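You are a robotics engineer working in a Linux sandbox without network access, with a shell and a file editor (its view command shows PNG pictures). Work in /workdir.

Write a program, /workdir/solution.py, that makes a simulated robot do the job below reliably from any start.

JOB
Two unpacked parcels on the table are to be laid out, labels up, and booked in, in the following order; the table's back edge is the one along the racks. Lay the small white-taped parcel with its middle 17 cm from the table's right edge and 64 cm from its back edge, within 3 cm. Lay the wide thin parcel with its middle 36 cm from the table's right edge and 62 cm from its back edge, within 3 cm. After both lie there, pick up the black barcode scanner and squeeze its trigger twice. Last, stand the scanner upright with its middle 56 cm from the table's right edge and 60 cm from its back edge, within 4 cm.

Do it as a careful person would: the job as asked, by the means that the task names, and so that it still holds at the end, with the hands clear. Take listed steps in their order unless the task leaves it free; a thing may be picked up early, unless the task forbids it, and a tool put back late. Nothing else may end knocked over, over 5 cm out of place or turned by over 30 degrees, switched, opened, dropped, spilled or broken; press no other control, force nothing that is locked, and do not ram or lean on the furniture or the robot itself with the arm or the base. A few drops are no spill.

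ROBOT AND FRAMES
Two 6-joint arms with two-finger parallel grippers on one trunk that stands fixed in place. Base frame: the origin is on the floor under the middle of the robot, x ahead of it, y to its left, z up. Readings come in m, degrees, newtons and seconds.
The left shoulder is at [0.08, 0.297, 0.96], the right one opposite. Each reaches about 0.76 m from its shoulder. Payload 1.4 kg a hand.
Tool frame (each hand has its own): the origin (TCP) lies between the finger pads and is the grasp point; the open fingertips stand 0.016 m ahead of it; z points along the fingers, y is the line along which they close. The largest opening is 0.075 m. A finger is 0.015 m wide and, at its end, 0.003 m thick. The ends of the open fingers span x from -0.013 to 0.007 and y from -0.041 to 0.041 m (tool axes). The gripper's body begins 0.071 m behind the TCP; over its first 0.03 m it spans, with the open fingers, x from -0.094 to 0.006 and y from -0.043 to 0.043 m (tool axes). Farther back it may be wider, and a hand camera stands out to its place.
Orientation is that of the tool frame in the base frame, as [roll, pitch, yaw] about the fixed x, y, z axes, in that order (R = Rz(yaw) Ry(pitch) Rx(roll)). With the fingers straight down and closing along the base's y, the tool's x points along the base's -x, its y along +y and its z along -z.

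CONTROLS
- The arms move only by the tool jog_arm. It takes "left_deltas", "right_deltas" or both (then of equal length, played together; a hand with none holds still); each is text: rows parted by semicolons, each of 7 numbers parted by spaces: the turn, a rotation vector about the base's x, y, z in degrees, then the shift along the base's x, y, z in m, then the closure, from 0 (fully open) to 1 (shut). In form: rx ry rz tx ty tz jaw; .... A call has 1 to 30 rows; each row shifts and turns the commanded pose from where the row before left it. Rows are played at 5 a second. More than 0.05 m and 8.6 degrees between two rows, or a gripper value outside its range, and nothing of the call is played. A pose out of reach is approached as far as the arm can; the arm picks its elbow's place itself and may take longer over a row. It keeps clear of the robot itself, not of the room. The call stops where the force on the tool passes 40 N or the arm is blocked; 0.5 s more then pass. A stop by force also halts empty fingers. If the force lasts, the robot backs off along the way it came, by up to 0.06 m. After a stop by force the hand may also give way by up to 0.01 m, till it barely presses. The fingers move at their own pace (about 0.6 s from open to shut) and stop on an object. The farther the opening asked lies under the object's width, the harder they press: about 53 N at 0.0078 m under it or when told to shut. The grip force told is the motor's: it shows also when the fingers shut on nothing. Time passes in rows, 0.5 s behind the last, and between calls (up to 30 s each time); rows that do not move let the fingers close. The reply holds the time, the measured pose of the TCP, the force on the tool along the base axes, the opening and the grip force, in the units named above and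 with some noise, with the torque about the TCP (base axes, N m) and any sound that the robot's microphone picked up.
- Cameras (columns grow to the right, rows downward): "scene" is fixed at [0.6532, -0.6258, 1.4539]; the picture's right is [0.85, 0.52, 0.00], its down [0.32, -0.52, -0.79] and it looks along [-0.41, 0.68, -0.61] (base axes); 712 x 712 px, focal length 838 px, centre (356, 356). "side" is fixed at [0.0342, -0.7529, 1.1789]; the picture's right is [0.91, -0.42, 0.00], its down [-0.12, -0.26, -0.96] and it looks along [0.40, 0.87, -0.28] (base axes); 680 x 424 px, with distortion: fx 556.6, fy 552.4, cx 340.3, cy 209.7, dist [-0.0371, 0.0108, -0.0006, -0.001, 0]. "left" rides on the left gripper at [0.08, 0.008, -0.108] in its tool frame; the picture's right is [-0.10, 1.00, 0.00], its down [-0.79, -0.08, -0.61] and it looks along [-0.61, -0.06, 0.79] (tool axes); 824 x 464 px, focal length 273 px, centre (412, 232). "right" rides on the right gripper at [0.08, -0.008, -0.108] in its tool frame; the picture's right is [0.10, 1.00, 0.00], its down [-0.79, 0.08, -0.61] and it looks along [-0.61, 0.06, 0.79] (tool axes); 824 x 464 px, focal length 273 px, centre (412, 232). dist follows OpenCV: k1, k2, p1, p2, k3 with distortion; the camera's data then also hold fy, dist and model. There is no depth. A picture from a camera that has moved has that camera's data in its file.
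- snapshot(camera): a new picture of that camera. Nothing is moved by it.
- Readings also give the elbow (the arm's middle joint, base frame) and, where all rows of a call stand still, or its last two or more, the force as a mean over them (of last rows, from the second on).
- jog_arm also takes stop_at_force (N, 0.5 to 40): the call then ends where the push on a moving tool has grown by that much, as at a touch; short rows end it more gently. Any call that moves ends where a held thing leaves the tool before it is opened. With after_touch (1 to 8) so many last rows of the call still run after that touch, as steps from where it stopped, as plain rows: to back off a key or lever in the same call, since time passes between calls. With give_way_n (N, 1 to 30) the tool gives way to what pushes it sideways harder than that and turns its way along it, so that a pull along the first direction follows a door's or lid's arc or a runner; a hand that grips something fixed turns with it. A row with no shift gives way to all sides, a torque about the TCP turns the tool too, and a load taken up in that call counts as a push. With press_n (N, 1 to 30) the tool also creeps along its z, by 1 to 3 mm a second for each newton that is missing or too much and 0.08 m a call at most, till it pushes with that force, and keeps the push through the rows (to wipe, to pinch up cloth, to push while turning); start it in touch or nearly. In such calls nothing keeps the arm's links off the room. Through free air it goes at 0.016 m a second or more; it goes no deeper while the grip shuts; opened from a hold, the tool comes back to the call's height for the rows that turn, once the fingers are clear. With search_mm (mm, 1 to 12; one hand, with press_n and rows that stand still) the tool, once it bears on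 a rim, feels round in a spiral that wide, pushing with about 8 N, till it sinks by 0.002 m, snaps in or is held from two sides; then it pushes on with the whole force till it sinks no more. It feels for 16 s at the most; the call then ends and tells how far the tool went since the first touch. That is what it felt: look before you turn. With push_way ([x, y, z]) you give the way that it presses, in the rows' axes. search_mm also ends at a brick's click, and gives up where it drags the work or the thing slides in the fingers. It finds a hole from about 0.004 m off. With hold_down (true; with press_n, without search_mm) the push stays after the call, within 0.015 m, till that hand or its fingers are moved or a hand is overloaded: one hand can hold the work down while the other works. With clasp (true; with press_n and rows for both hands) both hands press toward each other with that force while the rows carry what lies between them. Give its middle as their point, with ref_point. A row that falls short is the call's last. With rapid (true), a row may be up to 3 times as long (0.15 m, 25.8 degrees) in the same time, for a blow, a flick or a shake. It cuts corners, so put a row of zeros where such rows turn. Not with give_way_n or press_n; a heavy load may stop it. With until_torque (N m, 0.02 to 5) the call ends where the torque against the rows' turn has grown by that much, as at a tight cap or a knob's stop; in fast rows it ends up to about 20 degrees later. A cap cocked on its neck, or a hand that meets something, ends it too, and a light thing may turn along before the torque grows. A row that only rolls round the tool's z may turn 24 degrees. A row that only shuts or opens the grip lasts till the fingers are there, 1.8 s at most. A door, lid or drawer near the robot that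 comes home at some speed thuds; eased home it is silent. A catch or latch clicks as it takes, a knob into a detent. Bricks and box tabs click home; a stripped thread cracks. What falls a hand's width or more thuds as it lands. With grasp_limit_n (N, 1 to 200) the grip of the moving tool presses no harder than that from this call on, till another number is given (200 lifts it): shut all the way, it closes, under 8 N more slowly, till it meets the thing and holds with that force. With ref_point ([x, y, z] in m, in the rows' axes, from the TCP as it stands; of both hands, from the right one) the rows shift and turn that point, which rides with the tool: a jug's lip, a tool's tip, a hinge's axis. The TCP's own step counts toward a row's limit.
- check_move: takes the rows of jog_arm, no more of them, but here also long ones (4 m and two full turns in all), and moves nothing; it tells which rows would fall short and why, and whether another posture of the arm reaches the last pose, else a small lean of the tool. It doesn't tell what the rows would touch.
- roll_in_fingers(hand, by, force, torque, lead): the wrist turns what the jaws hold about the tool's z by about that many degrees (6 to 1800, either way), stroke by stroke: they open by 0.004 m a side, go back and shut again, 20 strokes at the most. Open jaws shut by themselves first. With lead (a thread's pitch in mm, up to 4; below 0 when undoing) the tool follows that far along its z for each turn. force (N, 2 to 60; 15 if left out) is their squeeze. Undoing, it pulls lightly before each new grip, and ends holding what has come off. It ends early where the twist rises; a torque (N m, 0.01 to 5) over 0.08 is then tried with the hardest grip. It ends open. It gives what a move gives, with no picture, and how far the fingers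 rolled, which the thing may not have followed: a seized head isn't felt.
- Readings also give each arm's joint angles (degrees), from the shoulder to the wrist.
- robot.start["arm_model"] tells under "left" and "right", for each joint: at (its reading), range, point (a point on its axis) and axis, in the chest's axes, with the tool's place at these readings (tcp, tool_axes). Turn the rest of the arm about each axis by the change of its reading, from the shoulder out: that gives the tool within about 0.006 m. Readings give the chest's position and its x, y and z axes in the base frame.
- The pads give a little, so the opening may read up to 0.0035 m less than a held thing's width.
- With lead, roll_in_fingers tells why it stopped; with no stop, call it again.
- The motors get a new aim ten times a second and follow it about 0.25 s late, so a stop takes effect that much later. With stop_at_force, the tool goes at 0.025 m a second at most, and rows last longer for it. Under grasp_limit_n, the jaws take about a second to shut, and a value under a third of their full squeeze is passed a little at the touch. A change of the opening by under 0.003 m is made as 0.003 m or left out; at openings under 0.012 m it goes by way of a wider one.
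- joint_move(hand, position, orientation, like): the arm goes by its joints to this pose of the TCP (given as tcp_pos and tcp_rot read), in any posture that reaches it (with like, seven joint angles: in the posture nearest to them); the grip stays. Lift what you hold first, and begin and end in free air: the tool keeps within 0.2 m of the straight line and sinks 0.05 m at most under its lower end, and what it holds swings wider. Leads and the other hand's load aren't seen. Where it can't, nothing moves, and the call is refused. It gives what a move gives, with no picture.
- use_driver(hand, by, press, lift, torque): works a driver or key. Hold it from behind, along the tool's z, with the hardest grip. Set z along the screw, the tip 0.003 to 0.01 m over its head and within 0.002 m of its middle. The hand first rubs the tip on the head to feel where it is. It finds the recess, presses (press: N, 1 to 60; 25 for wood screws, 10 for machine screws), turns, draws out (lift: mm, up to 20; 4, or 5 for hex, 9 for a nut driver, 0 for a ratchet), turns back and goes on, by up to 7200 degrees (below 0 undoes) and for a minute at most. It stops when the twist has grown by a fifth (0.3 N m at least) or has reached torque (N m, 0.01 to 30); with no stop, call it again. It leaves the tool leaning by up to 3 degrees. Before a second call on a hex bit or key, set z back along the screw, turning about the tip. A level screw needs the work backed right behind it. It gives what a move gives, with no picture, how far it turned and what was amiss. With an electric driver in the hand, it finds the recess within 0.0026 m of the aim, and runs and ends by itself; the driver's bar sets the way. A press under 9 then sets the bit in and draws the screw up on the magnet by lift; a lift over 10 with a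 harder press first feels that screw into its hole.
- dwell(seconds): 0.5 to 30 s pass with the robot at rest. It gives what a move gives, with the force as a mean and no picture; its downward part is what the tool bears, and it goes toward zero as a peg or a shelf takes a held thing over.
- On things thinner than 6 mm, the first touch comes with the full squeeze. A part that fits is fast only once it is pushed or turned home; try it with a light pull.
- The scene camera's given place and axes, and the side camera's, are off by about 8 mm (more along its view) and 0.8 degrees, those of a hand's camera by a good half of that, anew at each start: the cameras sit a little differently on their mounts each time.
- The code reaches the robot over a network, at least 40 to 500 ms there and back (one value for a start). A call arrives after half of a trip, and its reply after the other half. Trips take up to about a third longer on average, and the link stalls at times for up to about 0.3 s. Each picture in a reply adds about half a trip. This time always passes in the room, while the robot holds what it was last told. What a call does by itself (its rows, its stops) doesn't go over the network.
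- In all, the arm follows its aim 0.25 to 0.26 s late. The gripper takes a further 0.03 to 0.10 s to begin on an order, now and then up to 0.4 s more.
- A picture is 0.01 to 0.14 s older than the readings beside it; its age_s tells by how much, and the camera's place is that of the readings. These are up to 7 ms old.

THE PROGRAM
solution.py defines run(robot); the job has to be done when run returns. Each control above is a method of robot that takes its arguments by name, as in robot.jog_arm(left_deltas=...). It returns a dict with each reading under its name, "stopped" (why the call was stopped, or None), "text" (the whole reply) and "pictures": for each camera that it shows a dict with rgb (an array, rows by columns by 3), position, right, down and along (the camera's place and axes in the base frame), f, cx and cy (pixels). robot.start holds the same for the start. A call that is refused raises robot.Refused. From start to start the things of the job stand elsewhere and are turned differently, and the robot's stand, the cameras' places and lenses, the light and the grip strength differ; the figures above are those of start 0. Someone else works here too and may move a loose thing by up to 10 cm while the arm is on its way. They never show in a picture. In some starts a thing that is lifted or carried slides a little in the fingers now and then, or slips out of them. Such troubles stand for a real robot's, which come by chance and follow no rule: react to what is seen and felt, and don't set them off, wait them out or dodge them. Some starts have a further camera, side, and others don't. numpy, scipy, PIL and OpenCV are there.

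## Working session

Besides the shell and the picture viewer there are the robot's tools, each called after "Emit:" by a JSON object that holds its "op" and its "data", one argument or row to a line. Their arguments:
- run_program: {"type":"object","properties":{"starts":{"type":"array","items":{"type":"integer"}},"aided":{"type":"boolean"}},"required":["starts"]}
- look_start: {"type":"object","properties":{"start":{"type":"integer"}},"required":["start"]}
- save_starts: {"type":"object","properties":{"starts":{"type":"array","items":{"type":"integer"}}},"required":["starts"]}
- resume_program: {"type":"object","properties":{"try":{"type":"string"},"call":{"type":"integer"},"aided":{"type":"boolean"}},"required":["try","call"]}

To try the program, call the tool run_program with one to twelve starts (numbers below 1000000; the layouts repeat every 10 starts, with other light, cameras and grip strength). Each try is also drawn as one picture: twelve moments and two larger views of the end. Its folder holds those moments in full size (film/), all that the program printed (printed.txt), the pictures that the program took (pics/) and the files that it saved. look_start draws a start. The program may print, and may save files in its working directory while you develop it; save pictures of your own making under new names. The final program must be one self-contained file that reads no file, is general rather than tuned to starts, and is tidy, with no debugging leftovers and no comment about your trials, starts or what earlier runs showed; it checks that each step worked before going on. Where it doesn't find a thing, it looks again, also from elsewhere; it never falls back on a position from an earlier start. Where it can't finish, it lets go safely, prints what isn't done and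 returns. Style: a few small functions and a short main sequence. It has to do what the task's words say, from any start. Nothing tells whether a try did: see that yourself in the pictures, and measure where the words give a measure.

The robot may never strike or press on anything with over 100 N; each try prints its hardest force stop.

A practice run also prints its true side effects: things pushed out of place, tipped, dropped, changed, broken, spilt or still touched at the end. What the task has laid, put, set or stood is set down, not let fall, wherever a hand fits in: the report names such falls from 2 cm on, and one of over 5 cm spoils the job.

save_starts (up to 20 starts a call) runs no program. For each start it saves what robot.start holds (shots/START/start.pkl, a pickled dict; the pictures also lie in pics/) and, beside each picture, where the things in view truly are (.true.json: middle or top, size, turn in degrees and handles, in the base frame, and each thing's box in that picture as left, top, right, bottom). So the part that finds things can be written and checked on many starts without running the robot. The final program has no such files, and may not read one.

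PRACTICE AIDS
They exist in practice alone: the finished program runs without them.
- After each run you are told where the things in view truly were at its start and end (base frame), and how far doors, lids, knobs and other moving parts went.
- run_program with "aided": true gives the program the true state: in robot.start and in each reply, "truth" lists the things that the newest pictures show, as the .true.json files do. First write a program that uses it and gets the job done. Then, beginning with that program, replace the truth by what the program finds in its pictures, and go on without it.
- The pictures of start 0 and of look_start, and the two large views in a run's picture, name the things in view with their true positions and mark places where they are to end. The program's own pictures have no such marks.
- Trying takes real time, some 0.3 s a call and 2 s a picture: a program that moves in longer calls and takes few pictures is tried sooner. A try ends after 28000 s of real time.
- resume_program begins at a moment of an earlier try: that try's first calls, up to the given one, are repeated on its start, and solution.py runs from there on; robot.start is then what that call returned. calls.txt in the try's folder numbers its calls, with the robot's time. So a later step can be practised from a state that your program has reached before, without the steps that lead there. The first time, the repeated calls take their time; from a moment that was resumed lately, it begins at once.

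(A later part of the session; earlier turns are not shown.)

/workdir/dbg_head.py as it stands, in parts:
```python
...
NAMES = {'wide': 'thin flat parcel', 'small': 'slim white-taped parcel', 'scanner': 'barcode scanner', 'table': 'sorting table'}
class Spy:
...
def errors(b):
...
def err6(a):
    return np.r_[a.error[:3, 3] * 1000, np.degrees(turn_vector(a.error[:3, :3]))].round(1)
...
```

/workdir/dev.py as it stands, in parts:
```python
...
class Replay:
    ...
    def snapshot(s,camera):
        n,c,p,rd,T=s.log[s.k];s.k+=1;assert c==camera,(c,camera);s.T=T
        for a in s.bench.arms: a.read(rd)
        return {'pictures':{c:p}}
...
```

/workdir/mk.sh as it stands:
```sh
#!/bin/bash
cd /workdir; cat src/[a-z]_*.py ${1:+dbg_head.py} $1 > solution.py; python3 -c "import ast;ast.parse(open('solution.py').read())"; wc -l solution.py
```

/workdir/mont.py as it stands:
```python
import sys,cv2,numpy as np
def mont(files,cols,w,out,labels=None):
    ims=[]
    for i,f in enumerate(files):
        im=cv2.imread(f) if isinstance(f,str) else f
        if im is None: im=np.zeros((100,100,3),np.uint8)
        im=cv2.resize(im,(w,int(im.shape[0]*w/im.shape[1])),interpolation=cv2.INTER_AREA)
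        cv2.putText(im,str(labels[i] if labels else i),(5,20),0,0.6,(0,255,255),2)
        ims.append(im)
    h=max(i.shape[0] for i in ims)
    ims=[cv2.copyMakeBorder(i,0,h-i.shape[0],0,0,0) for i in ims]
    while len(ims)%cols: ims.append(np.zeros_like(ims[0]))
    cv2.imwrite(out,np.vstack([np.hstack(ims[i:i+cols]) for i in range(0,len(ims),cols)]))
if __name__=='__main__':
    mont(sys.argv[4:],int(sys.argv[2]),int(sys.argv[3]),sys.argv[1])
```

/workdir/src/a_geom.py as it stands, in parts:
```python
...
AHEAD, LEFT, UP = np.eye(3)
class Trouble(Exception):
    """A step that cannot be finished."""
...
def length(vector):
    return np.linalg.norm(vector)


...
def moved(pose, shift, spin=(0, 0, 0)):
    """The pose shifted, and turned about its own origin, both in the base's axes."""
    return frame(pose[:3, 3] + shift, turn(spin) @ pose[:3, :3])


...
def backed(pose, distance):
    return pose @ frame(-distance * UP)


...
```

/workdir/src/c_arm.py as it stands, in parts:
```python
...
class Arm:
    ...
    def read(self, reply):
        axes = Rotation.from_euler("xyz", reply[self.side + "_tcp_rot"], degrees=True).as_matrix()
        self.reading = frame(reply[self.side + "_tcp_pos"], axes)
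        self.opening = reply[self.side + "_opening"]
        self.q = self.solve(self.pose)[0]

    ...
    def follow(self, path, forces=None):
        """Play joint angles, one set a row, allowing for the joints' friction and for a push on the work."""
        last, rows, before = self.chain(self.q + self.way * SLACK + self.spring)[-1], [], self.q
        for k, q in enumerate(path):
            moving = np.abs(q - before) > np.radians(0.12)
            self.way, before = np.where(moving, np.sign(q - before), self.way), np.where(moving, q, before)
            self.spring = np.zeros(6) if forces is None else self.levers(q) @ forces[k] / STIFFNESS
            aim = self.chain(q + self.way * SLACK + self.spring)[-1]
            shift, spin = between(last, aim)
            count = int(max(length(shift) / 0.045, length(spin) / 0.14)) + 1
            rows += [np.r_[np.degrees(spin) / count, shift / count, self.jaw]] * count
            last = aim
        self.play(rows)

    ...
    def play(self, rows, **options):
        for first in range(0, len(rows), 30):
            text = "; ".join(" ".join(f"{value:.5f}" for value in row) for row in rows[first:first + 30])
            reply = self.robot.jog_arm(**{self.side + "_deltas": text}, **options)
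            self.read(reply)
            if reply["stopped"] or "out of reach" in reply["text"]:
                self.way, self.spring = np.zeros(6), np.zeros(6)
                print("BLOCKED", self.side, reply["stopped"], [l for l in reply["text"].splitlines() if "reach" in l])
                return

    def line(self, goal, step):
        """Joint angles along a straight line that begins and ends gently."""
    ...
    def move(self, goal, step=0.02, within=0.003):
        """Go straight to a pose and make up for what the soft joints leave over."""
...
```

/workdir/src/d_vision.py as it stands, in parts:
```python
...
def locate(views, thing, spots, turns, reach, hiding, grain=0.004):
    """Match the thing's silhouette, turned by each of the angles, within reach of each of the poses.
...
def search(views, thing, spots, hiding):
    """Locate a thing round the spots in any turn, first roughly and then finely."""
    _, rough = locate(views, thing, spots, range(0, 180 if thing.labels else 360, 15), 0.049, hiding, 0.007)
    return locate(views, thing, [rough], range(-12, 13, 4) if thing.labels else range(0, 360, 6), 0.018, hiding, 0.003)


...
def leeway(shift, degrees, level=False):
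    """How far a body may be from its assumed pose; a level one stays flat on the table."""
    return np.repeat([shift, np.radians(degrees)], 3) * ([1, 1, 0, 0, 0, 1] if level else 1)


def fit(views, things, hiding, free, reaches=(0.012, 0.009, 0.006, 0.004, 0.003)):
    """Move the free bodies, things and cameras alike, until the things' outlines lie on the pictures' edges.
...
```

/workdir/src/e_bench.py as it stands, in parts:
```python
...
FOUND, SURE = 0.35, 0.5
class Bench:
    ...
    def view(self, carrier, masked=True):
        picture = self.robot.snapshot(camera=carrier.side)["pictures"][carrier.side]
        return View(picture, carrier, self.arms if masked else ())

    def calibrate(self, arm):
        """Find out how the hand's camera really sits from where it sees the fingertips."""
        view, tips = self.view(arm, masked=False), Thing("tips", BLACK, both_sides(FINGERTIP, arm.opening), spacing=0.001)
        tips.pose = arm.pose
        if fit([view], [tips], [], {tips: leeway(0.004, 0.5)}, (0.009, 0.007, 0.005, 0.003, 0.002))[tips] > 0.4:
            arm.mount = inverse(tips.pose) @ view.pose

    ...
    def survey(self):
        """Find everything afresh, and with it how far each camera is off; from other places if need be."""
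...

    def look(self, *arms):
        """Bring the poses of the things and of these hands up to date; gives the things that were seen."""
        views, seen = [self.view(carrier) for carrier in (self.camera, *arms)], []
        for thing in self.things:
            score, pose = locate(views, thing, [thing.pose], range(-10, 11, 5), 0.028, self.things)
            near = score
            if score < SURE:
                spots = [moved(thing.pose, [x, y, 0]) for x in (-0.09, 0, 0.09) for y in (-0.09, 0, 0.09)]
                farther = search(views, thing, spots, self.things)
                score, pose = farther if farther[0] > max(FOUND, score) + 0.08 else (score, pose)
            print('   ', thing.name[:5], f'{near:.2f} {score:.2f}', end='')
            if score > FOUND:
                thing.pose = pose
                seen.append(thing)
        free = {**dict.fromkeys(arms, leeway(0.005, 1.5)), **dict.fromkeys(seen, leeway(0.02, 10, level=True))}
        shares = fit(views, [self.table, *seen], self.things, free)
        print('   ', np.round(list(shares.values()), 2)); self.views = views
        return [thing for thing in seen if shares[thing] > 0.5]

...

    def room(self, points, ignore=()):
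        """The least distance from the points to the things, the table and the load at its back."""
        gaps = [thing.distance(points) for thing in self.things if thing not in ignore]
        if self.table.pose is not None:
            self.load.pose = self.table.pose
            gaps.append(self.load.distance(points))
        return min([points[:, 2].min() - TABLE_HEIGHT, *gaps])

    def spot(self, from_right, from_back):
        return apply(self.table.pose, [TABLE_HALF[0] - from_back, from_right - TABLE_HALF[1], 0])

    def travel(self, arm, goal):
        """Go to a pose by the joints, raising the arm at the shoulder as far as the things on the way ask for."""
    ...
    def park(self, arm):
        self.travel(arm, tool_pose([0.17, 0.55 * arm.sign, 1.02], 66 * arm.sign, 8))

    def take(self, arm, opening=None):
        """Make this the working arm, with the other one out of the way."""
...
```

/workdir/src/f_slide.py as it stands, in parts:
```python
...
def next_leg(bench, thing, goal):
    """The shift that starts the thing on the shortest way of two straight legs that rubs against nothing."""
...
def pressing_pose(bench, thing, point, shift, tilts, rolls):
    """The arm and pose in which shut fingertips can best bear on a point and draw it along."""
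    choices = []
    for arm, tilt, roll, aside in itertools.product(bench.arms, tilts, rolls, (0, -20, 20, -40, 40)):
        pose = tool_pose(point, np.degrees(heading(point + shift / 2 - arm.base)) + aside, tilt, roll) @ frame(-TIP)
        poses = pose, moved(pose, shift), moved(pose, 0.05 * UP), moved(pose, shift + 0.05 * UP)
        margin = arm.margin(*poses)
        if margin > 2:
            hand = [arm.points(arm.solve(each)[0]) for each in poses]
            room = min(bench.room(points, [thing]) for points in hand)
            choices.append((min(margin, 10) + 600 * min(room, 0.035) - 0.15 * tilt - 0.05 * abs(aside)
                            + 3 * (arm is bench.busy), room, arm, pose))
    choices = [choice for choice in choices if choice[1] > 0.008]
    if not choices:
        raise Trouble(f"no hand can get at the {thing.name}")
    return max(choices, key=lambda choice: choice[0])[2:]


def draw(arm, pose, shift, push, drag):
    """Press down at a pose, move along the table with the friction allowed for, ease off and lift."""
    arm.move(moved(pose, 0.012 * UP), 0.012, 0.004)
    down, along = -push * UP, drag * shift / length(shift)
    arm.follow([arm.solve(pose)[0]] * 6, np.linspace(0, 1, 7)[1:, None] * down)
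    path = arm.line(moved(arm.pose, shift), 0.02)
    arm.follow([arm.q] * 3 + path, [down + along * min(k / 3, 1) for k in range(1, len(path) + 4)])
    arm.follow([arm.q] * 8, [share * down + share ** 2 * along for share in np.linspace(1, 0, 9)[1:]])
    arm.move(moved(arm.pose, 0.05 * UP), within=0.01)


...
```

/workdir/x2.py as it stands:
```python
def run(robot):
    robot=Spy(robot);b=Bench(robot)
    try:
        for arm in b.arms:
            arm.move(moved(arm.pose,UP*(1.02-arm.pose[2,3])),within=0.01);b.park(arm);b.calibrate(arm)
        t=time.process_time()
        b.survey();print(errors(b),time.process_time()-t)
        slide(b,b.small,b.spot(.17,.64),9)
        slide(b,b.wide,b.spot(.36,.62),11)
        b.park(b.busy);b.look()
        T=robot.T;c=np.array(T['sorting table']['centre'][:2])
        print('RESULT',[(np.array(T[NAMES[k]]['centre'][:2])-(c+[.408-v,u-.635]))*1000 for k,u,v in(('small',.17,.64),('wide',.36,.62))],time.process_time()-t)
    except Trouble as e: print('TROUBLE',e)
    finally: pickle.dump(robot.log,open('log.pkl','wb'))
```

Emit:
{"op": "run_program", "data": {
  "starts": [1],
  "aided": true
}}

```text
start 1: the program crashed; ended at 99 s after 56 calls; force stops 0; side effects: none; picture: runs/013_start1/film.png
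truly, at the start (base frame, m): slim white-taped parcel middle [0.403, -0.161, 0.777], turned 0.0 degrees; sorting table middle [0.724, 0.22, 0.375], turned -90.0 degrees; thin flat parcel middle [0.432, 0.045, 0.772], turned 0.0 degrees; barcode scanner middle [0.452, 0.193, 0.846], turned -173.0 degrees; barcode scanner trigger middle [0.448, 0.226, 0.875], turned to -0.0 degrees (shut 0.0, open 12.0)
truly, at the end (base frame, m): slim white-taped parcel middle [0.403, -0.161, 0.777], turned 0.0 degrees; sorting table middle [0.724, 0.22, 0.375], turned -90.0 degrees; thin flat parcel middle [0.548, 0.009, 0.772], turned -1.0 degrees; barcode scanner middle [0.452, 0.193, 0.846], turned -173.0 degrees; barcode scanner trigger middle [0.448, 0.226, 0.875], turned to -0.0 degrees (shut 0.0, open 12.0); woven sack middle [0.836, 0.252, 1.113]
truly, parts that move: barcode scanner trigger turns from 0 (shut) to 12 (open) degrees: -0 at the start, -0 to -0 on the way, -0 at the end
11 1 [ 0.086 -0.053] [ 0.0924 -0.0566] [ 33.  48. -26.  42.   2.  -6.] 5:[ 0 -1  1] 6:[-4 -4 13] 11:[-9  2 12] 8:[3 2 3] 4:[-4 -2 -3] 1:[-5 -3 -3]
11 -1 [-0.071  0.061] [-0.0775  0.0639] [ 41.  44. -18.  37.  -2.   5.] 6:[-1 -1  1] 6:[-4 -3 14] 11:[ 7 -2 12] 8:[5 4 2] 4:[ 1  0 -1] 2:[-5 -4 -2]
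9 1 [ 0.088 -0.053] [ 0.0949 -0.058 ] [ 33.  53. -34.  44.   2.  -6.] 5:[1 0 2] 6:[ 2  2 15] 11:[-11  -1  10] 8:[0 1 3] 4:[-1 -1 -3] 2:[-4 -2 -2]
9 -1 [-0.069  0.06 ] [-0.0795  0.0631] [ 41.  49. -27.  41.  -3.   5.] 5:[4 2 2] 6:[ 7  4 13] 11:[ 8 -1 11] 8:[-7 -6  0] 4:[-3 -3 -3] 2:[-7 -4 -3]
7 1 [ 0.082 -0.051] [ 0.0927 -0.0563] [ 33.  60. -47.  51.   2.  -5.] 5:[-1  0  1] 6:[-2 -1 11] 11:[3 7 8] 8:[5 4 4] 4:[-2 -1 -2] 1:[-5 -3 -2]
Traceback (most recent call last):
  File "solution.py", line 780, in run
    b.travel(R,moved(pose,0.05*UP));log.clear();p0=R.pose[:3,3]
    ~~~~~~~~^^^^^^^^^^^^^^^^^^^^^^^
  File "solution.py", line 626, in travel
    raise Trouble(f"the {arm.side} arm cannot reach far enough")
<run_path>.Trouble: the right arm cannot reach far enough
```

```bash
cd /workdir; for n in 0 1 4; do awk '{printf "%s%s:%.1f ", ($4=="snapshot"?"S":"j"),$1,$2-p; p=$2}' runs/012_start$n/calls.txt | cut -c150-900; echo; done; ls runs/012_start1/pics | head -50 | tr '\n' ' '
```

```text
.9 j21:0.8 j22:2.0 j23:6.7 j24:1.4 j25:0.8 S26:0.1 S27:0.2 j28:3.4 j29:0.8 j30:1.8 j31:3.6 j32:2.2 j33:1.4 S34:0.1 S35:0.2 j36:3.7 j37:0.8 S38:0.1 S39:0.2 j40:2.2 j41:1.8 j42:2.4 j43:2.2 j44:1.4 S45:0.1 S46:0.2 j47:1.9 j48:0.8 S49:0.1 S50:0.2 j51:1.9 j52:1.8 j53:1.4 j54:2.2 j55:1.4 S56:0.1 S57:0.2 j58:5.9 j59:0.8 S60:0.1 S61:0.1 j62:2.0 j63:2.3 j64:3.0 j65:2.7 j66:1.4 S67:0.0 S68:0.2 j69:4.8 j70:0.7 S71:0.2 S72:0.1 j73:2.0 j74:1.0 j75:4.0 j76:2.2 j77:1.4 S78:0.1 S79:0.2 j80:8.1 j81:0.8 S82:0.1 S83:0.2 j84:2.0 j85:1.9 j86:2.6 j87:2.2 j88:1.4 S89:0.1 S90:0.2 j91:2.2 j92:0.8 S93:0.1 S94:0.2 j95:1.9 j96:1.8 j97:1.4 j98:2.3 j99:1.4 S100:0.1 S101:0.2 j102:2.0 j103:0.8 S104:0.1 S105:0.4 j106:2.1 j107:1.7 j108:1.5 j109:2.2 j110:1.3 S111:0.1 S112:0.2

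.5 j21:1.1 j22:2.2 j23:4.6 j24:0.9 S25:0.3 S26:0.4 j27:2.2 j28:2.0 j29:3.5 j30:2.6 j31:1.6 S32:0.3 S33:0.4 j34:3.4 j35:1.0 S36:0.2 S37:0.4 j38:2.8 j39:1.9 j40:1.8 j41:2.4 j42:1.5 S43:0.3 S44:0.4 j45:6.2 j46:0.9 S47:0.3 S48:0.4 j49:2.5 j50:1.2 j51:3.8 j52:2.3 j53:1.5 S54:0.3 S55:0.4 j56:2.7 j57:1.0 S58:0.2 S59:0.4 j60:2.8 j61:2.0 j62:1.8 j63:2.5 j64:1.5 S65:0.3 S66:0.4 j67:2.9 j68:0.9 S69:0.2 S70:0.4 j71:2.9 j72:2.0 j73:1.7 j74:2.4 j75:1.5 j76:1.0 S77:0.2 S78:0.4 j79:2.7 j80:1.0 S81:0.2 S82:0.5 j83:2.5 j84:1.9 j85:1.8 j86:2.4 j87:1.5 S88:0.3 S89:0.4 j90:2.6 j91:1.0 S92:0.2 S93:0.4 j94:2.8 j95:2.0 j96:1.7 j97:2.4 j98:1.6 S99:0.2 S100:0.4 j101:2.7 j102:0.9 S103:0.3 S104:0.4 j105:2.7 j106:2.0 j107:1.7 j108:2.4 j109:1.5 S110:0.3 S111:0.4 j112:2.6

2 j21:21.7 j22:0.8 j23:1.9 j24:5.6 j25:0.8 S26:0.0 S27:0.2 j28:7.5 j29:3.0 j30:0.7 S31:0.1 j32:6.9 j33:6.6 j34:5.1 j35:1.8 j36:3.6 j37:2.2 j38:1.3 S39:0.1 S40:0.2 j41:2.8 j42:0.8 S43:0.1 S44:0.1 j45:2.7 j46:0.8 j47:0.8 j48:1.7 j49:3.6 j50:2.2 j51:1.4 S52:0.0 S53:0.2 j54:9.5 j55:0.8 j56:0.7 S57:0.1 S58:0.1 j59:2.1 j60:0.9 j61:2.3 j62:3.9 j63:2.2 j64:1.4 S65:0.0 S66:0.2 j67:6.8 j68:1.0 S69:0.0 S70:0.2 j71:1.7 j72:2.2 j73:4.0 j74:2.4 j75:1.4 S76:0.0 S77:0.2 j78:7.2 j79:0.7 S80:0.1 S81:0.1 j82:2.0 j83:1.0 j84:4.5 j85:2.5 j86:1.4 S87:0.1 S88:0.1 j89:5.4 j90:0.8 S91:0.0 S92:0.1 j93:2.0 j94:1.8 j95:2.8 j96:2.2 j97:1.3 S98:0.1 S99:0.1 j100:2.5 j101:0.9 S102:0.0 S103:0.2 j104:1.9 j105:1.8 j106:1.3 j107:2.3 j108:1.4 S109:0.0 S110:0.2 j111:2.2 j112:0.7

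000_left.json 000_left.png 000_right.json 000_right.png 000_scene.json 000_scene.png 000_side.json 000_side.png 005_left.json 005_left.png 010_right.json 010_right.png 016_scene.json 016_scene.png 023_left.json 023_left.png 024_right.json 024_right.png 032_scene.json 032_scene.png 033_right.json 033_right.png 040_scene.json 040_scene.png 041_right.json 041_right.png 044_scene.json 044_scene.png 045_right.json 045_right.png 053_scene.json 053_scene.png 054_right.json 054_right.png 058_scene.json 058_scene.png 059_right.json 059_right.png 066_scene.json 066_scene.png 067_right.json 067_right.png 070_scene.json 070_scene.png 071_right.json 071_right.png 078_scene.json 078_scene.png 079_right.json 079_right.png 
```

```bash
cd /workdir; head -6 runs/012_start4/printed.txt | cut -c1-200; ls runs/012_start4/pics/*.png | sed -n 10,14p; python3 mont.py view/a.png 2 800 $(ls runs/012_start4/pics/*.png | sed -n 10,11p)
```

```text
SURVEY 1.35 0.64 [0.93 0.96 0.93 0.89]
wide [5 3] -1.2 | small [1 6] -1.5 | scanner [8 2] -1.2 | table [ 7 -3] -1.4 17.073109724
    wide  0.68 0.68    small 0.30 0.30    scann 0.67 0.67    [0.85 0.93 0.93]
    wide  0.69 0.69    small 0.56 0.56    scann 0.67 0.67    [0.86 0.92 0.86 0.93]
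STROKE small right [ 0.048  -0.1421  0.    ] [-70.   6.  -2.  83.  -1.  -2.] wide [5 3] -1.3 | small [1 6] -1.2 | scanner [8 0] -0.6 | table [ 7 -3] -1.4 [-9.7 20.7  1.  -0.7 -5.6 -1.7]
    wide  0.64 0.64    small 0.49 0.49    scann 0.66 0.66    [0.84 0.92 0.88 0.93]
runs/012_start4/pics/033_scene.png
runs/012_start4/pics/034_right.png
runs/012_start4/pics/039_scene.png
runs/012_start4/pics/051_scene.png
runs/012_start4/pics/052_right.png
```

View /workdir/view/a.png

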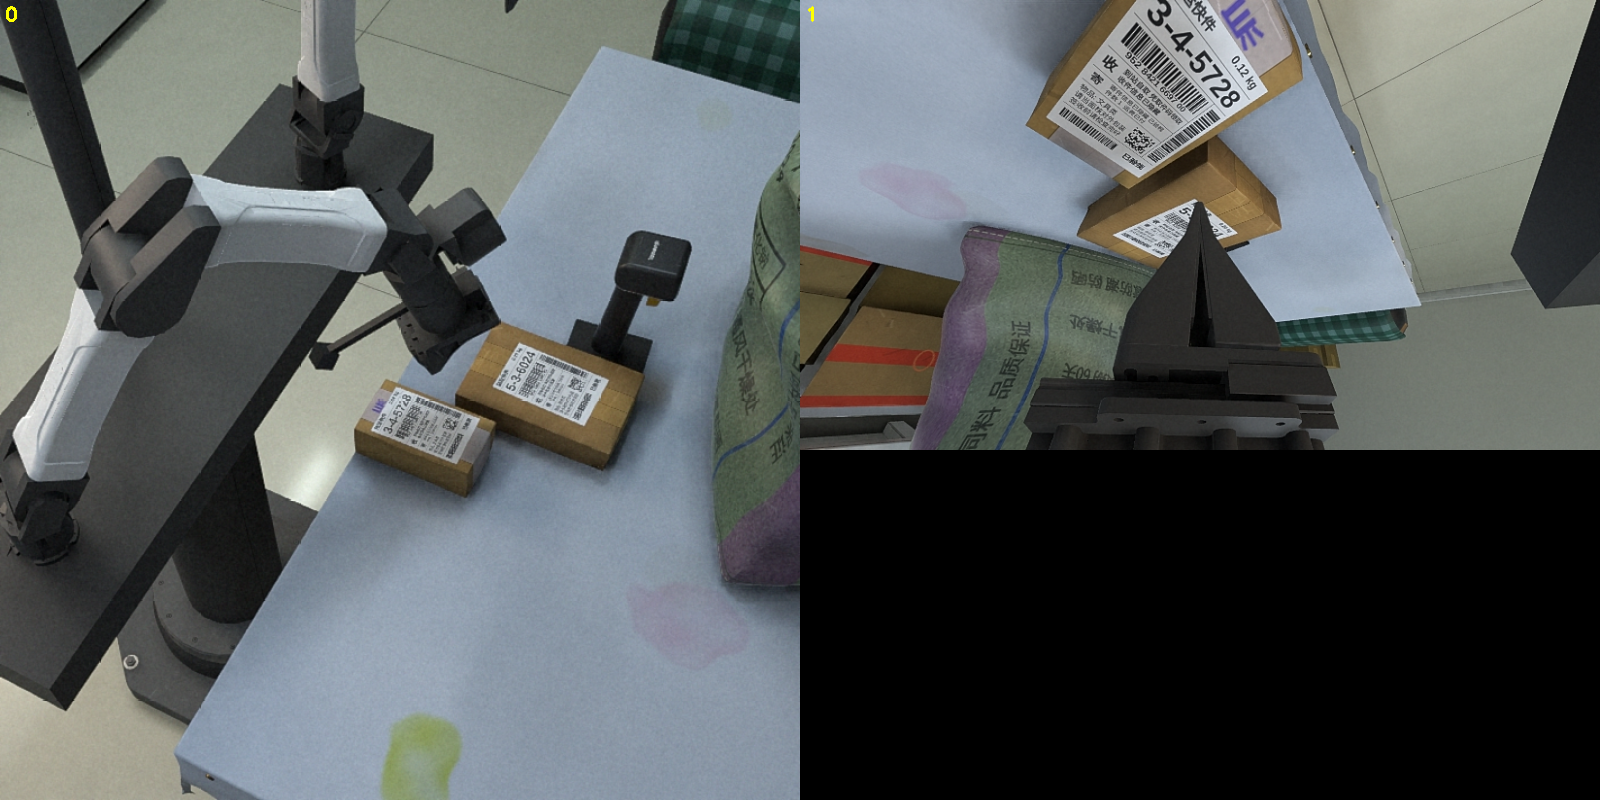

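```bash
cd /workdir; python3 - <<'E'
s=open('/workdir/src/e_bench.py').read()
a=s.index('    def look(');b=s.index('    def room(')
s=s[:a]+'''    def refine(self, views, things, reaches=(0.012, 0.009, 0.006, 0.004, 0.003)):
        hands = {view.carrier: leeway(0.006, 1.5) for view in views if view.carrier in self.arms}
        free = {**hands, **dict.fromkeys(things, leeway(0.02, 10, level=True))}
        return fit(views, [self.table, *things], self.things, free, reaches)

    def look(self, *arms):
        """Bring the poses of the things and of these hands up to date; gives the things that were seen."""
        views, seen = [self.view(carrier) for carrier in (self.camera, *arms)], []
        expected = {thing: thing.pose for thing in self.things}
        self.refine(views, self.things, (0.02, 0.014, 0.009, 0.006))
        log = ''
        for thing in self.things:
            score, pose = locate(views, thing, [thing.pose], range(-10, 11, 5), 0.028, self.things)
            near = score
            if score < SURE:
                spots = [moved(expected[thing], [x, y, 0]) for x in (-0.09, 0, 0.09) for y in (-0.09, 0, 0.09)]
                farther = search(views, thing, spots, self.things)
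                score, pose = farther if farther[0] > max(FOUND, score) + 0.08 else (score, pose)
            log += f' {near:.2f}' + f'>{score:.2f}' * int(score > near)
            thing.pose = pose if score > FOUND else expected[thing]
            seen += [thing] if score > FOUND else []
        shares = self.refine(views, seen)
        print('   look', log, np.round(list(shares.values()), 2)); self.views = views
        return [thing for thing in seen if shares[thing] > 0.5]

    def sight(self, thing, arm):
        """Whether the thing shows from where the hand is; if not, it is looked for with the arms out of the way."""
        if thing in self.look(arm):
            return True
        self.park(arm)
        if thing not in self.look():
            self.survey()
        return False

'''+s[b:]
open('/workdir/src/e_bench.py','w').write(s)
s=open('/workdir/src/f_slide.py').read()
a=s.index('def draw(')
s=s[:a]+'''def hover(pose):
    return backed(moved(pose, 0.03 * UP), 0.05)


def draw(arm, pose, shift, push):
    """Press down at a pose, move along the table with the friction allowed for, ease off and lift."""
    arm.move(moved(pose, 0.01 * UP), 0.015, 0.004)
    touch = arm.line(moved(pose, -0.004 * UP), 0.004)
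    down, along = -push * UP, 0.55 * (push + 1.5) * shift / length(shift)
    shares = np.r_[np.zeros(len(touch)), 0.04, 0.1, 0.2, 0.35, 0.5, 0.7, 0.85, 1]
    if arm.follow(touch + touch[-1:] * 8, shares[:, None] * down):
        path = arm.line(moved(arm.pose, shift), 0.02)
        if arm.follow([arm.q] * 3 + path, [down + along * min(k / 3, 1) for k in range(1, len(path) + 4)]):
            arm.follow([arm.q] * 8, [share * down + share ** 2 * along for share in np.linspace(1, 0, 9)[1:]])
    arm.move(moved(arm.pose, 0.025 * UP), within=0.01)


def slide(bench, parcel, goal):
    """Slide a parcel to the goal stroke by stroke, looking before and after each."""
    slack = 0.005
    for _ in range(12):
        if length((goal - parcel.place)[:2]) < 0.014:
            return
        before, leg = parcel.place, next_leg(bench, parcel, goal)
        way = leg / length(leg)
        shift = way * min(1.03 * length(leg) + slack, 0.16)
        arm, pose = pressing_pose(bench, parcel, before + parcel.middle[2] * UP - 0.02 * way, shift, (22, 30, 38), [0])
        bench.take(arm, opening=0)
        bench.travel(arm, hover(pose))
        if bench.sight(parcel, arm) and length(parcel.place - before) < 0.01:
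            print('STROKE', parcel.name[:5], arm.side, shift[:2], np.degrees(arm.q).round(), err6(arm))
            draw(arm, moved(pose, parcel.place - before), shift, 8)
            arm.move(hover(moved(pose, shift)), within=0.01)
            parcel.pose = moved(parcel.pose, 0.95 * shift)
            bench.sight(parcel, arm)
            slack = slack + 0.008 if length(parcel.place - before) < 0.3 * length(shift) else 0.005
            print('   moved', (parcel.place - before)[:2], errors(bench))
    raise Trouble(f"the {parcel.name} does not come to its place")
'''
s=s.replace("poses = pose, moved(pose, shift), moved(pose, 0.05 * UP), moved(pose, shift + 0.05 * UP)","poses = pose, moved(pose, shift), hover(pose), hover(moved(pose, shift))")
open('/workdir/src/f_slide.py','w').write(s)
s=open('/workdir/src/c_arm.py').read()
s=s.replace('''            last = aim
        self.play(rows)''','''            last = aim
        return self.play(rows)''').replace('''if "reach" in l])
                return
''','''if "reach" in l])
                return False
        return True
''')
open('/workdir/src/c_arm.py','w').write(s)
E
sed -i 's/,\.64),9)/,.64))/; s/,\.62),11)/,.62))/' x2.py; cat >> dbg_head.py <<'E'
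import builtins
_out = open('full.txt', 'w') if __name__ != '__main__' else None
def print(*a, **k):
    if _out is None or str(a[0]).startswith(('RESULT', 'TROUBLE', 'BLOCKED', '!')): builtins.print(*a, **k)
    if _out: builtins.print(*a, **k, file=_out, flush=True)
E
./mk.sh x2.py
```

```text
795 solution.py
```

Emit:
{"op": "run_program", "data": {
  "starts": [0,2,4,5,7,9],
  "aided": true
}}

```text
start 0: the program ran to its end; ended at 137 s after 67 calls; force stops 0; side effects: none; picture: runs/014_start0/film.png
truly, at the start (base frame, m): slim white-taped parcel middle [0.489, 0.018, 0.777], turned 0.0 degrees; sorting table middle [0.674, 0.27, 0.375], turned -90.0 degrees; thin flat parcel middle [0.434, 0.138, 0.772], turned 0.0 degrees; barcode scanner middle [0.449, 0.277, 0.846], turned -79.0 degrees; barcode scanner trigger middle [0.416, 0.27, 0.875], turned to -0.0 degrees (shut 0.0, open 12.0)
truly, at the end (base frame, m): slim white-taped parcel middle [0.451, -0.192, 0.777], turned -1.0 degrees; sorting table middle [0.674, 0.27, 0.375], turned -90.0 degrees; thin flat parcel middle [0.47, -0.003, 0.772], turned 0.0 degrees; barcode scanner middle [0.449, 0.277, 0.846], turned -79.0 degrees; barcode scanner trigger middle [0.416, 0.27, 0.875], turned to -0.0 degrees (shut 0.0, open 12.0)
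truly, parts that move: barcode scanner trigger turns from 0 (shut) to 12 (open) degrees: -0 at the start, -0 to -0 on the way, -0 at the end
RESULT [array([9., 3.]), array([8., 2.])] 24.37867082

start 2: the program ran to its end; ended at 147 s after 73 calls; force stops 0; side effects: none; picture: runs/014_start2/film.png
truly, at the start (base frame, m): slim white-taped parcel middle [0.485, -0.134, 0.777], turned 0.0 degrees; sorting table middle [0.774, 0.22, 0.375], turned -90.0 degrees; thin flat parcel middle [0.551, 0.136, 0.772], turned 0.0 degrees; barcode scanner middle [0.634, 0.361, 0.846], turned -72.0 degrees; barcode scanner trigger middle [0.602, 0.35, 0.875], turned to -0.0 degrees (shut 0.0, open 12.0)
truly, at the end (base frame, m): slim white-taped parcel middle [0.545, -0.24, 0.777], turned 0.0 degrees; sorting table middle [0.774, 0.22, 0.375], turned -90.0 degrees; thin flat parcel middle [0.565, -0.053, 0.772], turned -2.0 degrees; barcode scanner middle [0.634, 0.361, 0.846], turned -72.0 degrees; barcode scanner trigger middle [0.602, 0.35, 0.875], turned to -0.0 degrees (shut 0.0, open 12.0)
truly, parts that move: barcode scanner trigger turns from 0 (shut) to 12 (open) degrees: -0 at the start, -0 to -0 on the way, -0 at the end
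RESULT [array([3., 5.]), array([3., 2.])] 22.763579270999998

start 4: the program ran to its end; ended at 111 s after 60 calls; force stops 0; side effects: none; picture: runs/014_start4/film.png
truly, at the start (base frame, m): slim white-taped parcel middle [0.342, 0.032, 0.777], turned 0.0 degrees; sorting table middle [0.674, 0.22, 0.375], turned -90.0 degrees; thin flat parcel middle [0.45, 0.159, 0.772], turned 0.0 degrees; barcode scanner middle [0.494, 0.279, 0.846], turned 95.0 degrees; barcode scanner trigger middle [0.527, 0.282, 0.875], turned to -0.0 degrees (shut 0.0, open 12.0)
truly, at the end (base frame, m): slim white-taped parcel middle [0.448, -0.244, 0.777], turned 3.0 degrees; sorting table middle [0.674, 0.22, 0.375], turned -90.0 degrees; thin flat parcel middle [0.45, 0.159, 0.772], turned 0.0 degrees; barcode scanner middle [0.494, 0.279, 0.846], turned 95.0 degrees; barcode scanner trigger middle [0.527, 0.282, 0.875], turned to -0.0 degrees (shut 0.0, open 12.0)
truly, parts that move: barcode scanner trigger turns from 0 (shut) to 12 (open) degrees: -0 at the start, -0 to -0 on the way, -0 at the end
TROUBLE no hand can get at the wide thin parcel

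start 5: the program ran to its end; ended at 239 s after 96 calls; force stops 0; side effects: none; picture: runs/014_start5/film.png
truly, at the start (base frame, m): slim white-taped parcel middle [0.456, -0.145, 0.777], turned 0.0 degrees; sorting table middle [0.774, 0.17, 0.375], turned -90.0 degrees; thin flat parcel middle [0.556, 0.11, 0.772], turned 0.0 degrees; barcode scanner middle [0.518, 0.32, 0.846], turned -171.0 degrees; barcode scanner trigger middle [0.513, 0.353, 0.875], turned to -0.0 degrees (shut 0.0, open 12.0)
truly, at the end (base frame, m): slim white-taped parcel middle [0.547, -0.284, 0.777], turned -21.0 degrees; sorting table middle [0.774, 0.17, 0.375], turned -90.0 degrees; thin flat parcel middle [0.562, -0.098, 0.772], turned 0.0 degrees; barcode scanner middle [0.518, 0.32, 0.846], turned -171.0 degrees; barcode scanner trigger middle [0.513, 0.353, 0.875], turned to -0.0 degrees (shut 0.0, open 12.0)
truly, parts that move: barcode scanner trigger turns from 0 (shut) to 12 (open) degrees: -0 at the start, -0 to -0 on the way, -0 at the end
RESULT [array([ 5., 11.]), array([0., 7.])] 33.917379399

start 7: the program ran to its end; ended at 107 s after 51 calls; force stops 0; side effects: none; picture: runs/014_start7/film.png
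truly, at the start (base frame, m): slim white-taped parcel middle [0.472, 0.011, 0.777], turned 0.0 degrees; sorting table middle [0.724, 0.22, 0.375], turned -90.0 degrees; thin flat parcel middle [0.544, 0.16, 0.772], turned 0.0 degrees; barcode scanner middle [0.504, 0.288, 0.846], turned 86.0 degrees; barcode scanner trigger middle [0.537, 0.285, 0.875], turned to -0.0 degrees (shut 0.0, open 12.0)
truly, at the end (base frame, m): slim white-taped parcel middle [0.5, -0.248, 0.777], turned -1.0 degrees; sorting table middle [0.724, 0.22, 0.375], turned -90.0 degrees; thin flat parcel middle [0.544, 0.16, 0.772], turned 0.0 degrees; barcode scanner middle [0.504, 0.288, 0.846], turned 86.0 degrees; barcode scanner trigger middle [0.537, 0.285, 0.875], turned to -0.0 degrees (shut 0.0, open 12.0)
truly, parts that move: barcode scanner trigger turns from 0 (shut) to 12 (open) degrees: -0 at the start, -0 to -0 on the way, -0 at the end
TROUBLE no hand can get at the wide thin parcel

start 9: the program ran to its end; ended at 156 s after 78 calls; force stops 0; side effects: none; picture: runs/014_start9/film.png
truly, at the start (base frame, m): slim white-taped parcel middle [0.369, -0.039, 0.777], turned 0.0 degrees; sorting table middle [0.674, 0.22, 0.375], turned -90.0 degrees; thin flat parcel middle [0.362, 0.089, 0.772], turned 0.0 degrees; barcode scanner middle [0.448, 0.437, 0.846], turned 18.0 degrees; barcode scanner trigger middle [0.458, 0.405, 0.875], turned to -0.0 degrees (shut 0.0, open 12.0)
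truly, at the end (base frame, m): slim white-taped parcel middle [0.45, -0.244, 0.777], turned -1.0 degrees; sorting table middle [0.674, 0.22, 0.375], turned -90.0 degrees; thin flat parcel middle [0.461, -0.039, 0.772], turned -1.0 degrees; barcode scanner middle [0.448, 0.437, 0.846], turned 18.0 degrees; barcode scanner trigger middle [0.458, 0.405, 0.875], turned to -0.0 degrees (shut 0.0, open 12.0)
truly, parts that move: barcode scanner trigger turns from 0 (shut) to 12 (open) degrees: -0 at the start, -0 to -0 on the way, -0 at the end
RESULT [array([8., 1.]), array([-1., 16.])] 32.512757756000006
```

```bash
cd /workdir; for n in 5 9; do echo == $n; cut -c1-170 runs/014_start$n/full.txt; done; cat src/f_slide.py | sed -n 28,50p
```

```text
== 5
SURVEY 1.08 0.64 [0.86 0.95 0.84 0.89]
wide [-3  6] 0.3 | small [-1  4] 0.8 | scanner [-6  6] -0.2 | table [-5 11] 0.7 19.360234057
   look  0.73 0.62 0.63 [0.82 0.95 0.91 0.91]
STROKE small right [ 0.0835 -0.1365] [26. 20. 11. 38. -6. 10.] [ 3.9  1.8  3.3 -0.8  0.3  1.8]
   look  0.69 0.14>0.49 0.41 [0.67 0.92 0.83 0.86]
   moved [ 0.0537 -0.1863] wide [-4  6] 0.8 | small [0 5] 0.6 | scanner [-6  6] -0.1 | table [-5 11] 0.7
   look  0.66 0.52 0.59 [0.63 0.89 0.86 0.93]
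STROKE small right [0.0376 0.0489] [-5. 22.  6. 39.  0. -5.] [ 2.2  5.5  4.7 -1.6  0.   1.9]
   look  0.62 0.60 0.36 [0.62 0.86 0.85 0.82]
   moved [0.0376 0.0477] wide [-3  6] 0.8 | small [-1  5] 1.0 | scanner [-6  7] -0.2 | table [-5 11] 0.7
   look  0.74 0.67 0.29 [0.56 0.95 0.8 ]
STROKE wide  left [ 0.0057 -0.1599] [-18.  30.   3.  23.  -4.   8.] [18.4 12.6  6.1  1.1  5.2 -2.1]
   look  0.74 0.67 0.00 [0.48 0.96 0.78]
   moved [ 0.0109 -0.1229] wide [-2  6] 0.6 | small [-1  4] 0.6 | scanner [-6  7] -0.2 | table [-5 11] 0.7
   look  0.74 0.67 0.24 [0.56 0.95 0.87]
STROKE wide  left [-0.0038 -0.0935] [-31.  35.  -4.  15.  -2.   3.] [22.5 14.6  6.9  0.2  5.2 -1.7]
   look  0.72 0.64 0.10 [0.59 0.94 0.79]
   moved [ 0.0016 -0.0626] wide [-2  6] 0.7 | small [-1  4] 0.6 | scanner [-6  7] -0.2 | table [-5 11] 0.7
   look  0.72 0.60 0.17 [0.61 0.95 0.77]
STROKE wide  left [-0.0063 -0.0289] [-37.  45. -21.  22.   0.   1.] [24.2 17.3  7.6  0.2  5.4 -1.3]
   look  0.71 0.61 0.07 [0.62 0.95 0.79]
   moved [-0.0046 -0.0227] wide [-1  5] 0.8 | small [0 4] 0.6 | scanner [-6  7] -0.2 | table [-5 11] 0.7
   look  0.69 0.58 0.60 [0.86 0.94 0.86 0.93]
RESULT [array([ 5., 11.]), array([0., 7.])] 33.917379399
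== 9
SURVEY 0.94 0.67 [0.89 0.96 0.9  0.85]
wide [ 3 -3] -0.6 | small [ 1 -4] -0.5 | scanner [ 7 -4] -1.0 | table [ 5 -5] -0.6 17.482572177999998
   look  0.72 0.73 0.00 [0.55 0.93 0.9 ]
STROKE small right [ 0.0539 -0.1506] [ 41.  18.  14.  39.   9. -34.] [ 9.2  1.5 -0.3  0.2 -1.1  5.5]
   look  0.70 0.66 0.00 [0.65 0.94 0.89]
   moved [ 0.0541 -0.1423] wide [ 3 -3] -0.3 | small [-1 -4] 0.0 | scanner [ 7 -4] -1.0 | table [ 5 -5] -0.6
   look  0.67 0.57 0.48 [0.74 0.92 0.9  0.85]
STROKE small right [ 0.0201 -0.0661] [21. 14. 18. 37. -2.  0.] [ 4.8 -3.9 -0.5 -0.7 -0.7  5.4]
   look  0.71 0.49 0.18 [0.68 0.88 0.89]
   moved [ 0.0247 -0.0631] wide [ 3 -3] -0.3 | small [-1 -4] -0.3 | scanner [ 4 -6] -1.6 | table [ 5 -5] -0.6
   look  0.75 0.31 0.48 [0.76 0.94 0.71]
STROKE wide  right [ 0.0921 -0.1308] [ 56.  39. -16.  46.  -5.   5.] [ 6.2 -1.5  3.1 -0.2 -0.4  5.2]
   look  0.75 0.31 0.49 [0.87 0.94 0.89]
   moved [ 0.0834 -0.1073] wide [ 2 -4] 0.1 | small [-1 -4] -0.3 | scanner [ 7 -5] 0.1 | table [ 5 -5] -0.6
   look  0.74 0.30 0.58 [0.9  0.94 0.82]
STROKE wide  right [ 0.0185 -0.0392] [ 39.  35. -10.  44.  -2.  -1.] [ 6.4 -2.  -0.1 -0.5 -0.7  5.2]
   look  0.75 0.39 0.53 [0.9  0.93 0.84 0.87]
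   moved [ 0.0146 -0.0223] wide [ 2 -4] -0.3 | small [-2 -4] -0.8 | scanner [ 6 -4] -1.3 | table [ 5 -5] -0.6
   look  0.70 0.31 0.49 [0.87 0.92 0.73]
RESULT [array([8., 1.]), array([-1., 16.])] 32.512757756000006


def pressing_pose(bench, thing, point, shift, tilts, rolls):
    """The arm and pose in which shut fingertips can best bear on a point and draw it along."""
    choices = []
    for arm, tilt, roll, aside in itertools.product(bench.arms, tilts, rolls, (0, -20, 20, -40, 40)):
        pose = tool_pose(point, np.degrees(heading(point + shift / 2 - arm.base)) + aside, tilt, roll) @ frame(-TIP)
        poses = pose, moved(pose, shift), hover(pose), hover(moved(pose, shift))
        margin = arm.margin(*poses)
        if margin > 2:
            hand = [arm.points(arm.solve(each)[0]) for each in poses]
            room = min(bench.room(points, [thing]) for points in hand)
            choices.append((min(margin, 10) + 600 * min(room, 0.035) - 0.15 * tilt - 0.05 * abs(aside)
                            + 3 * (arm is bench.busy), room, arm, pose))
    choices = [choice for choice in choices if choice[1] > 0.008]
    if not choices:
        raise Trouble(f"no hand can get at the {thing.name}")
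    return max(choices, key=lambda choice: choice[0])[2:]


def hover(pose):
    return backed(moved(pose, 0.03 * UP), 0.05)
```

```bash
cd /workdir; ls runs/014_start5/pics/*.png | sed -n 10,13p; python3 mont.py view/a.png 2 700 $(ls runs/014_start5/pics/*.png | sed -n 10,13p); sed -n 22,36p runs/014_start5/calls.txt | tr '\n' ';'
```

```text
runs/014_start5/pics/033_scene.png
runs/014_start5/pics/034_right.png
runs/014_start5/pics/043_scene.png
runs/014_start5/pics/044_right.png
22 65.1 s jog_arm;23 67.7 s jog_arm;24 72.2 s jog_arm;25 73.5 s jog_arm;26 73.9 s snapshot;27 74.9 s snapshot;28 78.1 s jog_arm;29 82.2 s jog_arm;30 86.2 s jog_arm;31 89.1 s jog_arm;32 90.5 s jog_arm;33 92.6 s jog_arm;34 93.2 s snapshot;35 94.1 s snapshot;36 99.5 s jog_arm;
```

View /workdir/view/a.png

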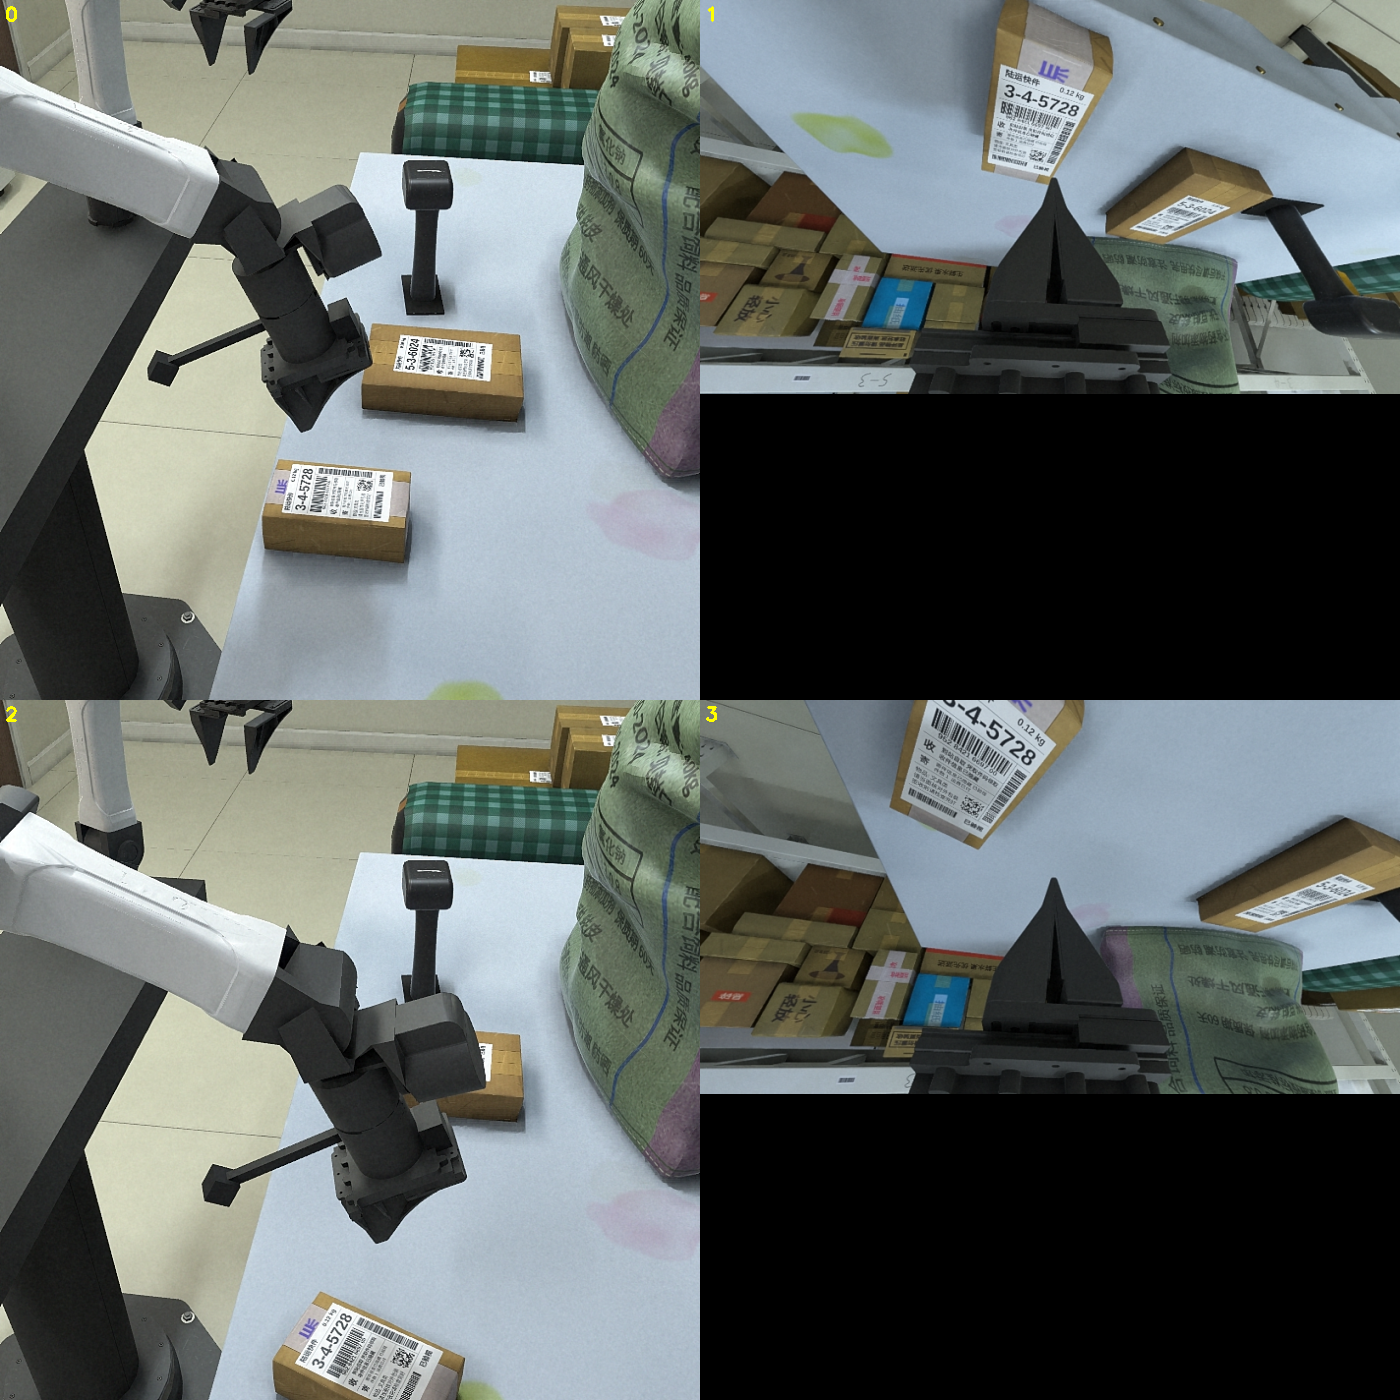

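```bash
cd /workdir; cat > x4.py <<'E'
def run(robot):
    robot=Spy(robot);b=Bench(robot)
    for arm in b.arms:
        arm.move(moved(arm.pose,UP*(1.02-arm.pose[2,3])),within=0.01);b.park(arm);b.calibrate(arm)
    b.survey()
    R=b.right;old=R.play
    def play(rows,**k):
        r=old(rows,**k);robot.snapshot(camera='scene');o=robot.T[NAMES['small']]
        print('!',len(rows),robot.last['time'],R.pose[:3,3],o['centre'],o['yaw'],o['tilt'],robot.last['right_contact_force']);return r
    R.play=play
    slide(b,b.small,b.spot(.17,.64))
E
./mk.sh x4.py
```

```text
792 solution.py
```

Emit:
{"op": "run_program", "data": {
  "starts": [5],
  "aided": true
}}

```text
start 5: the program ran to its end; ended at 103 s after 46 calls; force stops 0; side effects: none; picture: runs/015_start5/film.png
truly, at the start (base frame, m): slim white-taped parcel middle [0.456, -0.145, 0.777], turned 0.0 degrees; sorting table middle [0.774, 0.17, 0.375], turned -90.0 degrees; thin flat parcel middle [0.556, 0.11, 0.772], turned 0.0 degrees; barcode scanner middle [0.518, 0.32, 0.846], turned -171.0 degrees; barcode scanner trigger middle [0.513, 0.353, 0.875], turned to -0.0 degrees (shut 0.0, open 12.0)
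truly, at the end (base frame, m): slim white-taped parcel middle [0.542, -0.276, 0.777], turned 0.0 degrees; sorting table middle [0.774, 0.17, 0.375], turned -90.0 degrees; thin flat parcel middle [0.556, 0.11, 0.772], turned 0.0 degrees; barcode scanner middle [0.518, 0.32, 0.846], turned -171.0 degrees; barcode scanner trigger middle [0.513, 0.353, 0.875], turned to -0.0 degrees (shut 0.0, open 12.0)
truly, parts that move: barcode scanner trigger turns from 0 (shut) to 12 (open) degrees: -0 at the start, -0 to -0 on the way, -0 at the end
! 5 66.2 [ 0.3245 -0.247   1.0176] [0.456, -0.145, 0.777] 0.0 0 [-1.8, -0.6, -1.4]
! 17 71.5 [ 0.4232 -0.1311  0.892 ] [0.456, -0.145, 0.777] 0.0 0 [4.1, 1.5, 2.3]
! 1 73.6 [ 0.4208 -0.13    0.8925] [0.456, -0.145, 0.777] 0.0 0 [-4.5, -4.1, -2.2]
! 7 79.2 [ 0.4401 -0.1245  0.8289] [0.456, -0.145, 0.777] 0.0 0 [-0.5, 1.2, 1.9]
! 15 84.2 [ 0.4397 -0.1248  0.8172] [0.456, -0.145, 0.777] 0.0 0 [-3.2, -0.7, 11.4]
! 16 89.2 [ 0.5286 -0.2644  0.817 ] [0.542, -0.275, 0.777] 0.0 0 [-6.8, 3.5, 9.9]
! 8 92.6 [ 0.5292 -0.2619  0.8186] [0.542, -0.276, 0.777] 0.0 0 [2.1, 0.4, 2.7]
! 2 94.9 [ 0.5215 -0.2625  0.8347] [0.542, -0.276, 0.777] 0.0 0 [-0.6, 0.4, -2.3]
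! 1 97.0 [ 0.5314 -0.2622  0.845 ] [0.542, -0.276, 0.777] 0.0 0 [-5.2, -0.2, -1.8]
! 5 99.9 [ 0.5032 -0.264   0.8918] [0.542, -0.276, 0.777] 0.0 0 [2.2, -0.2, -2.0]
```

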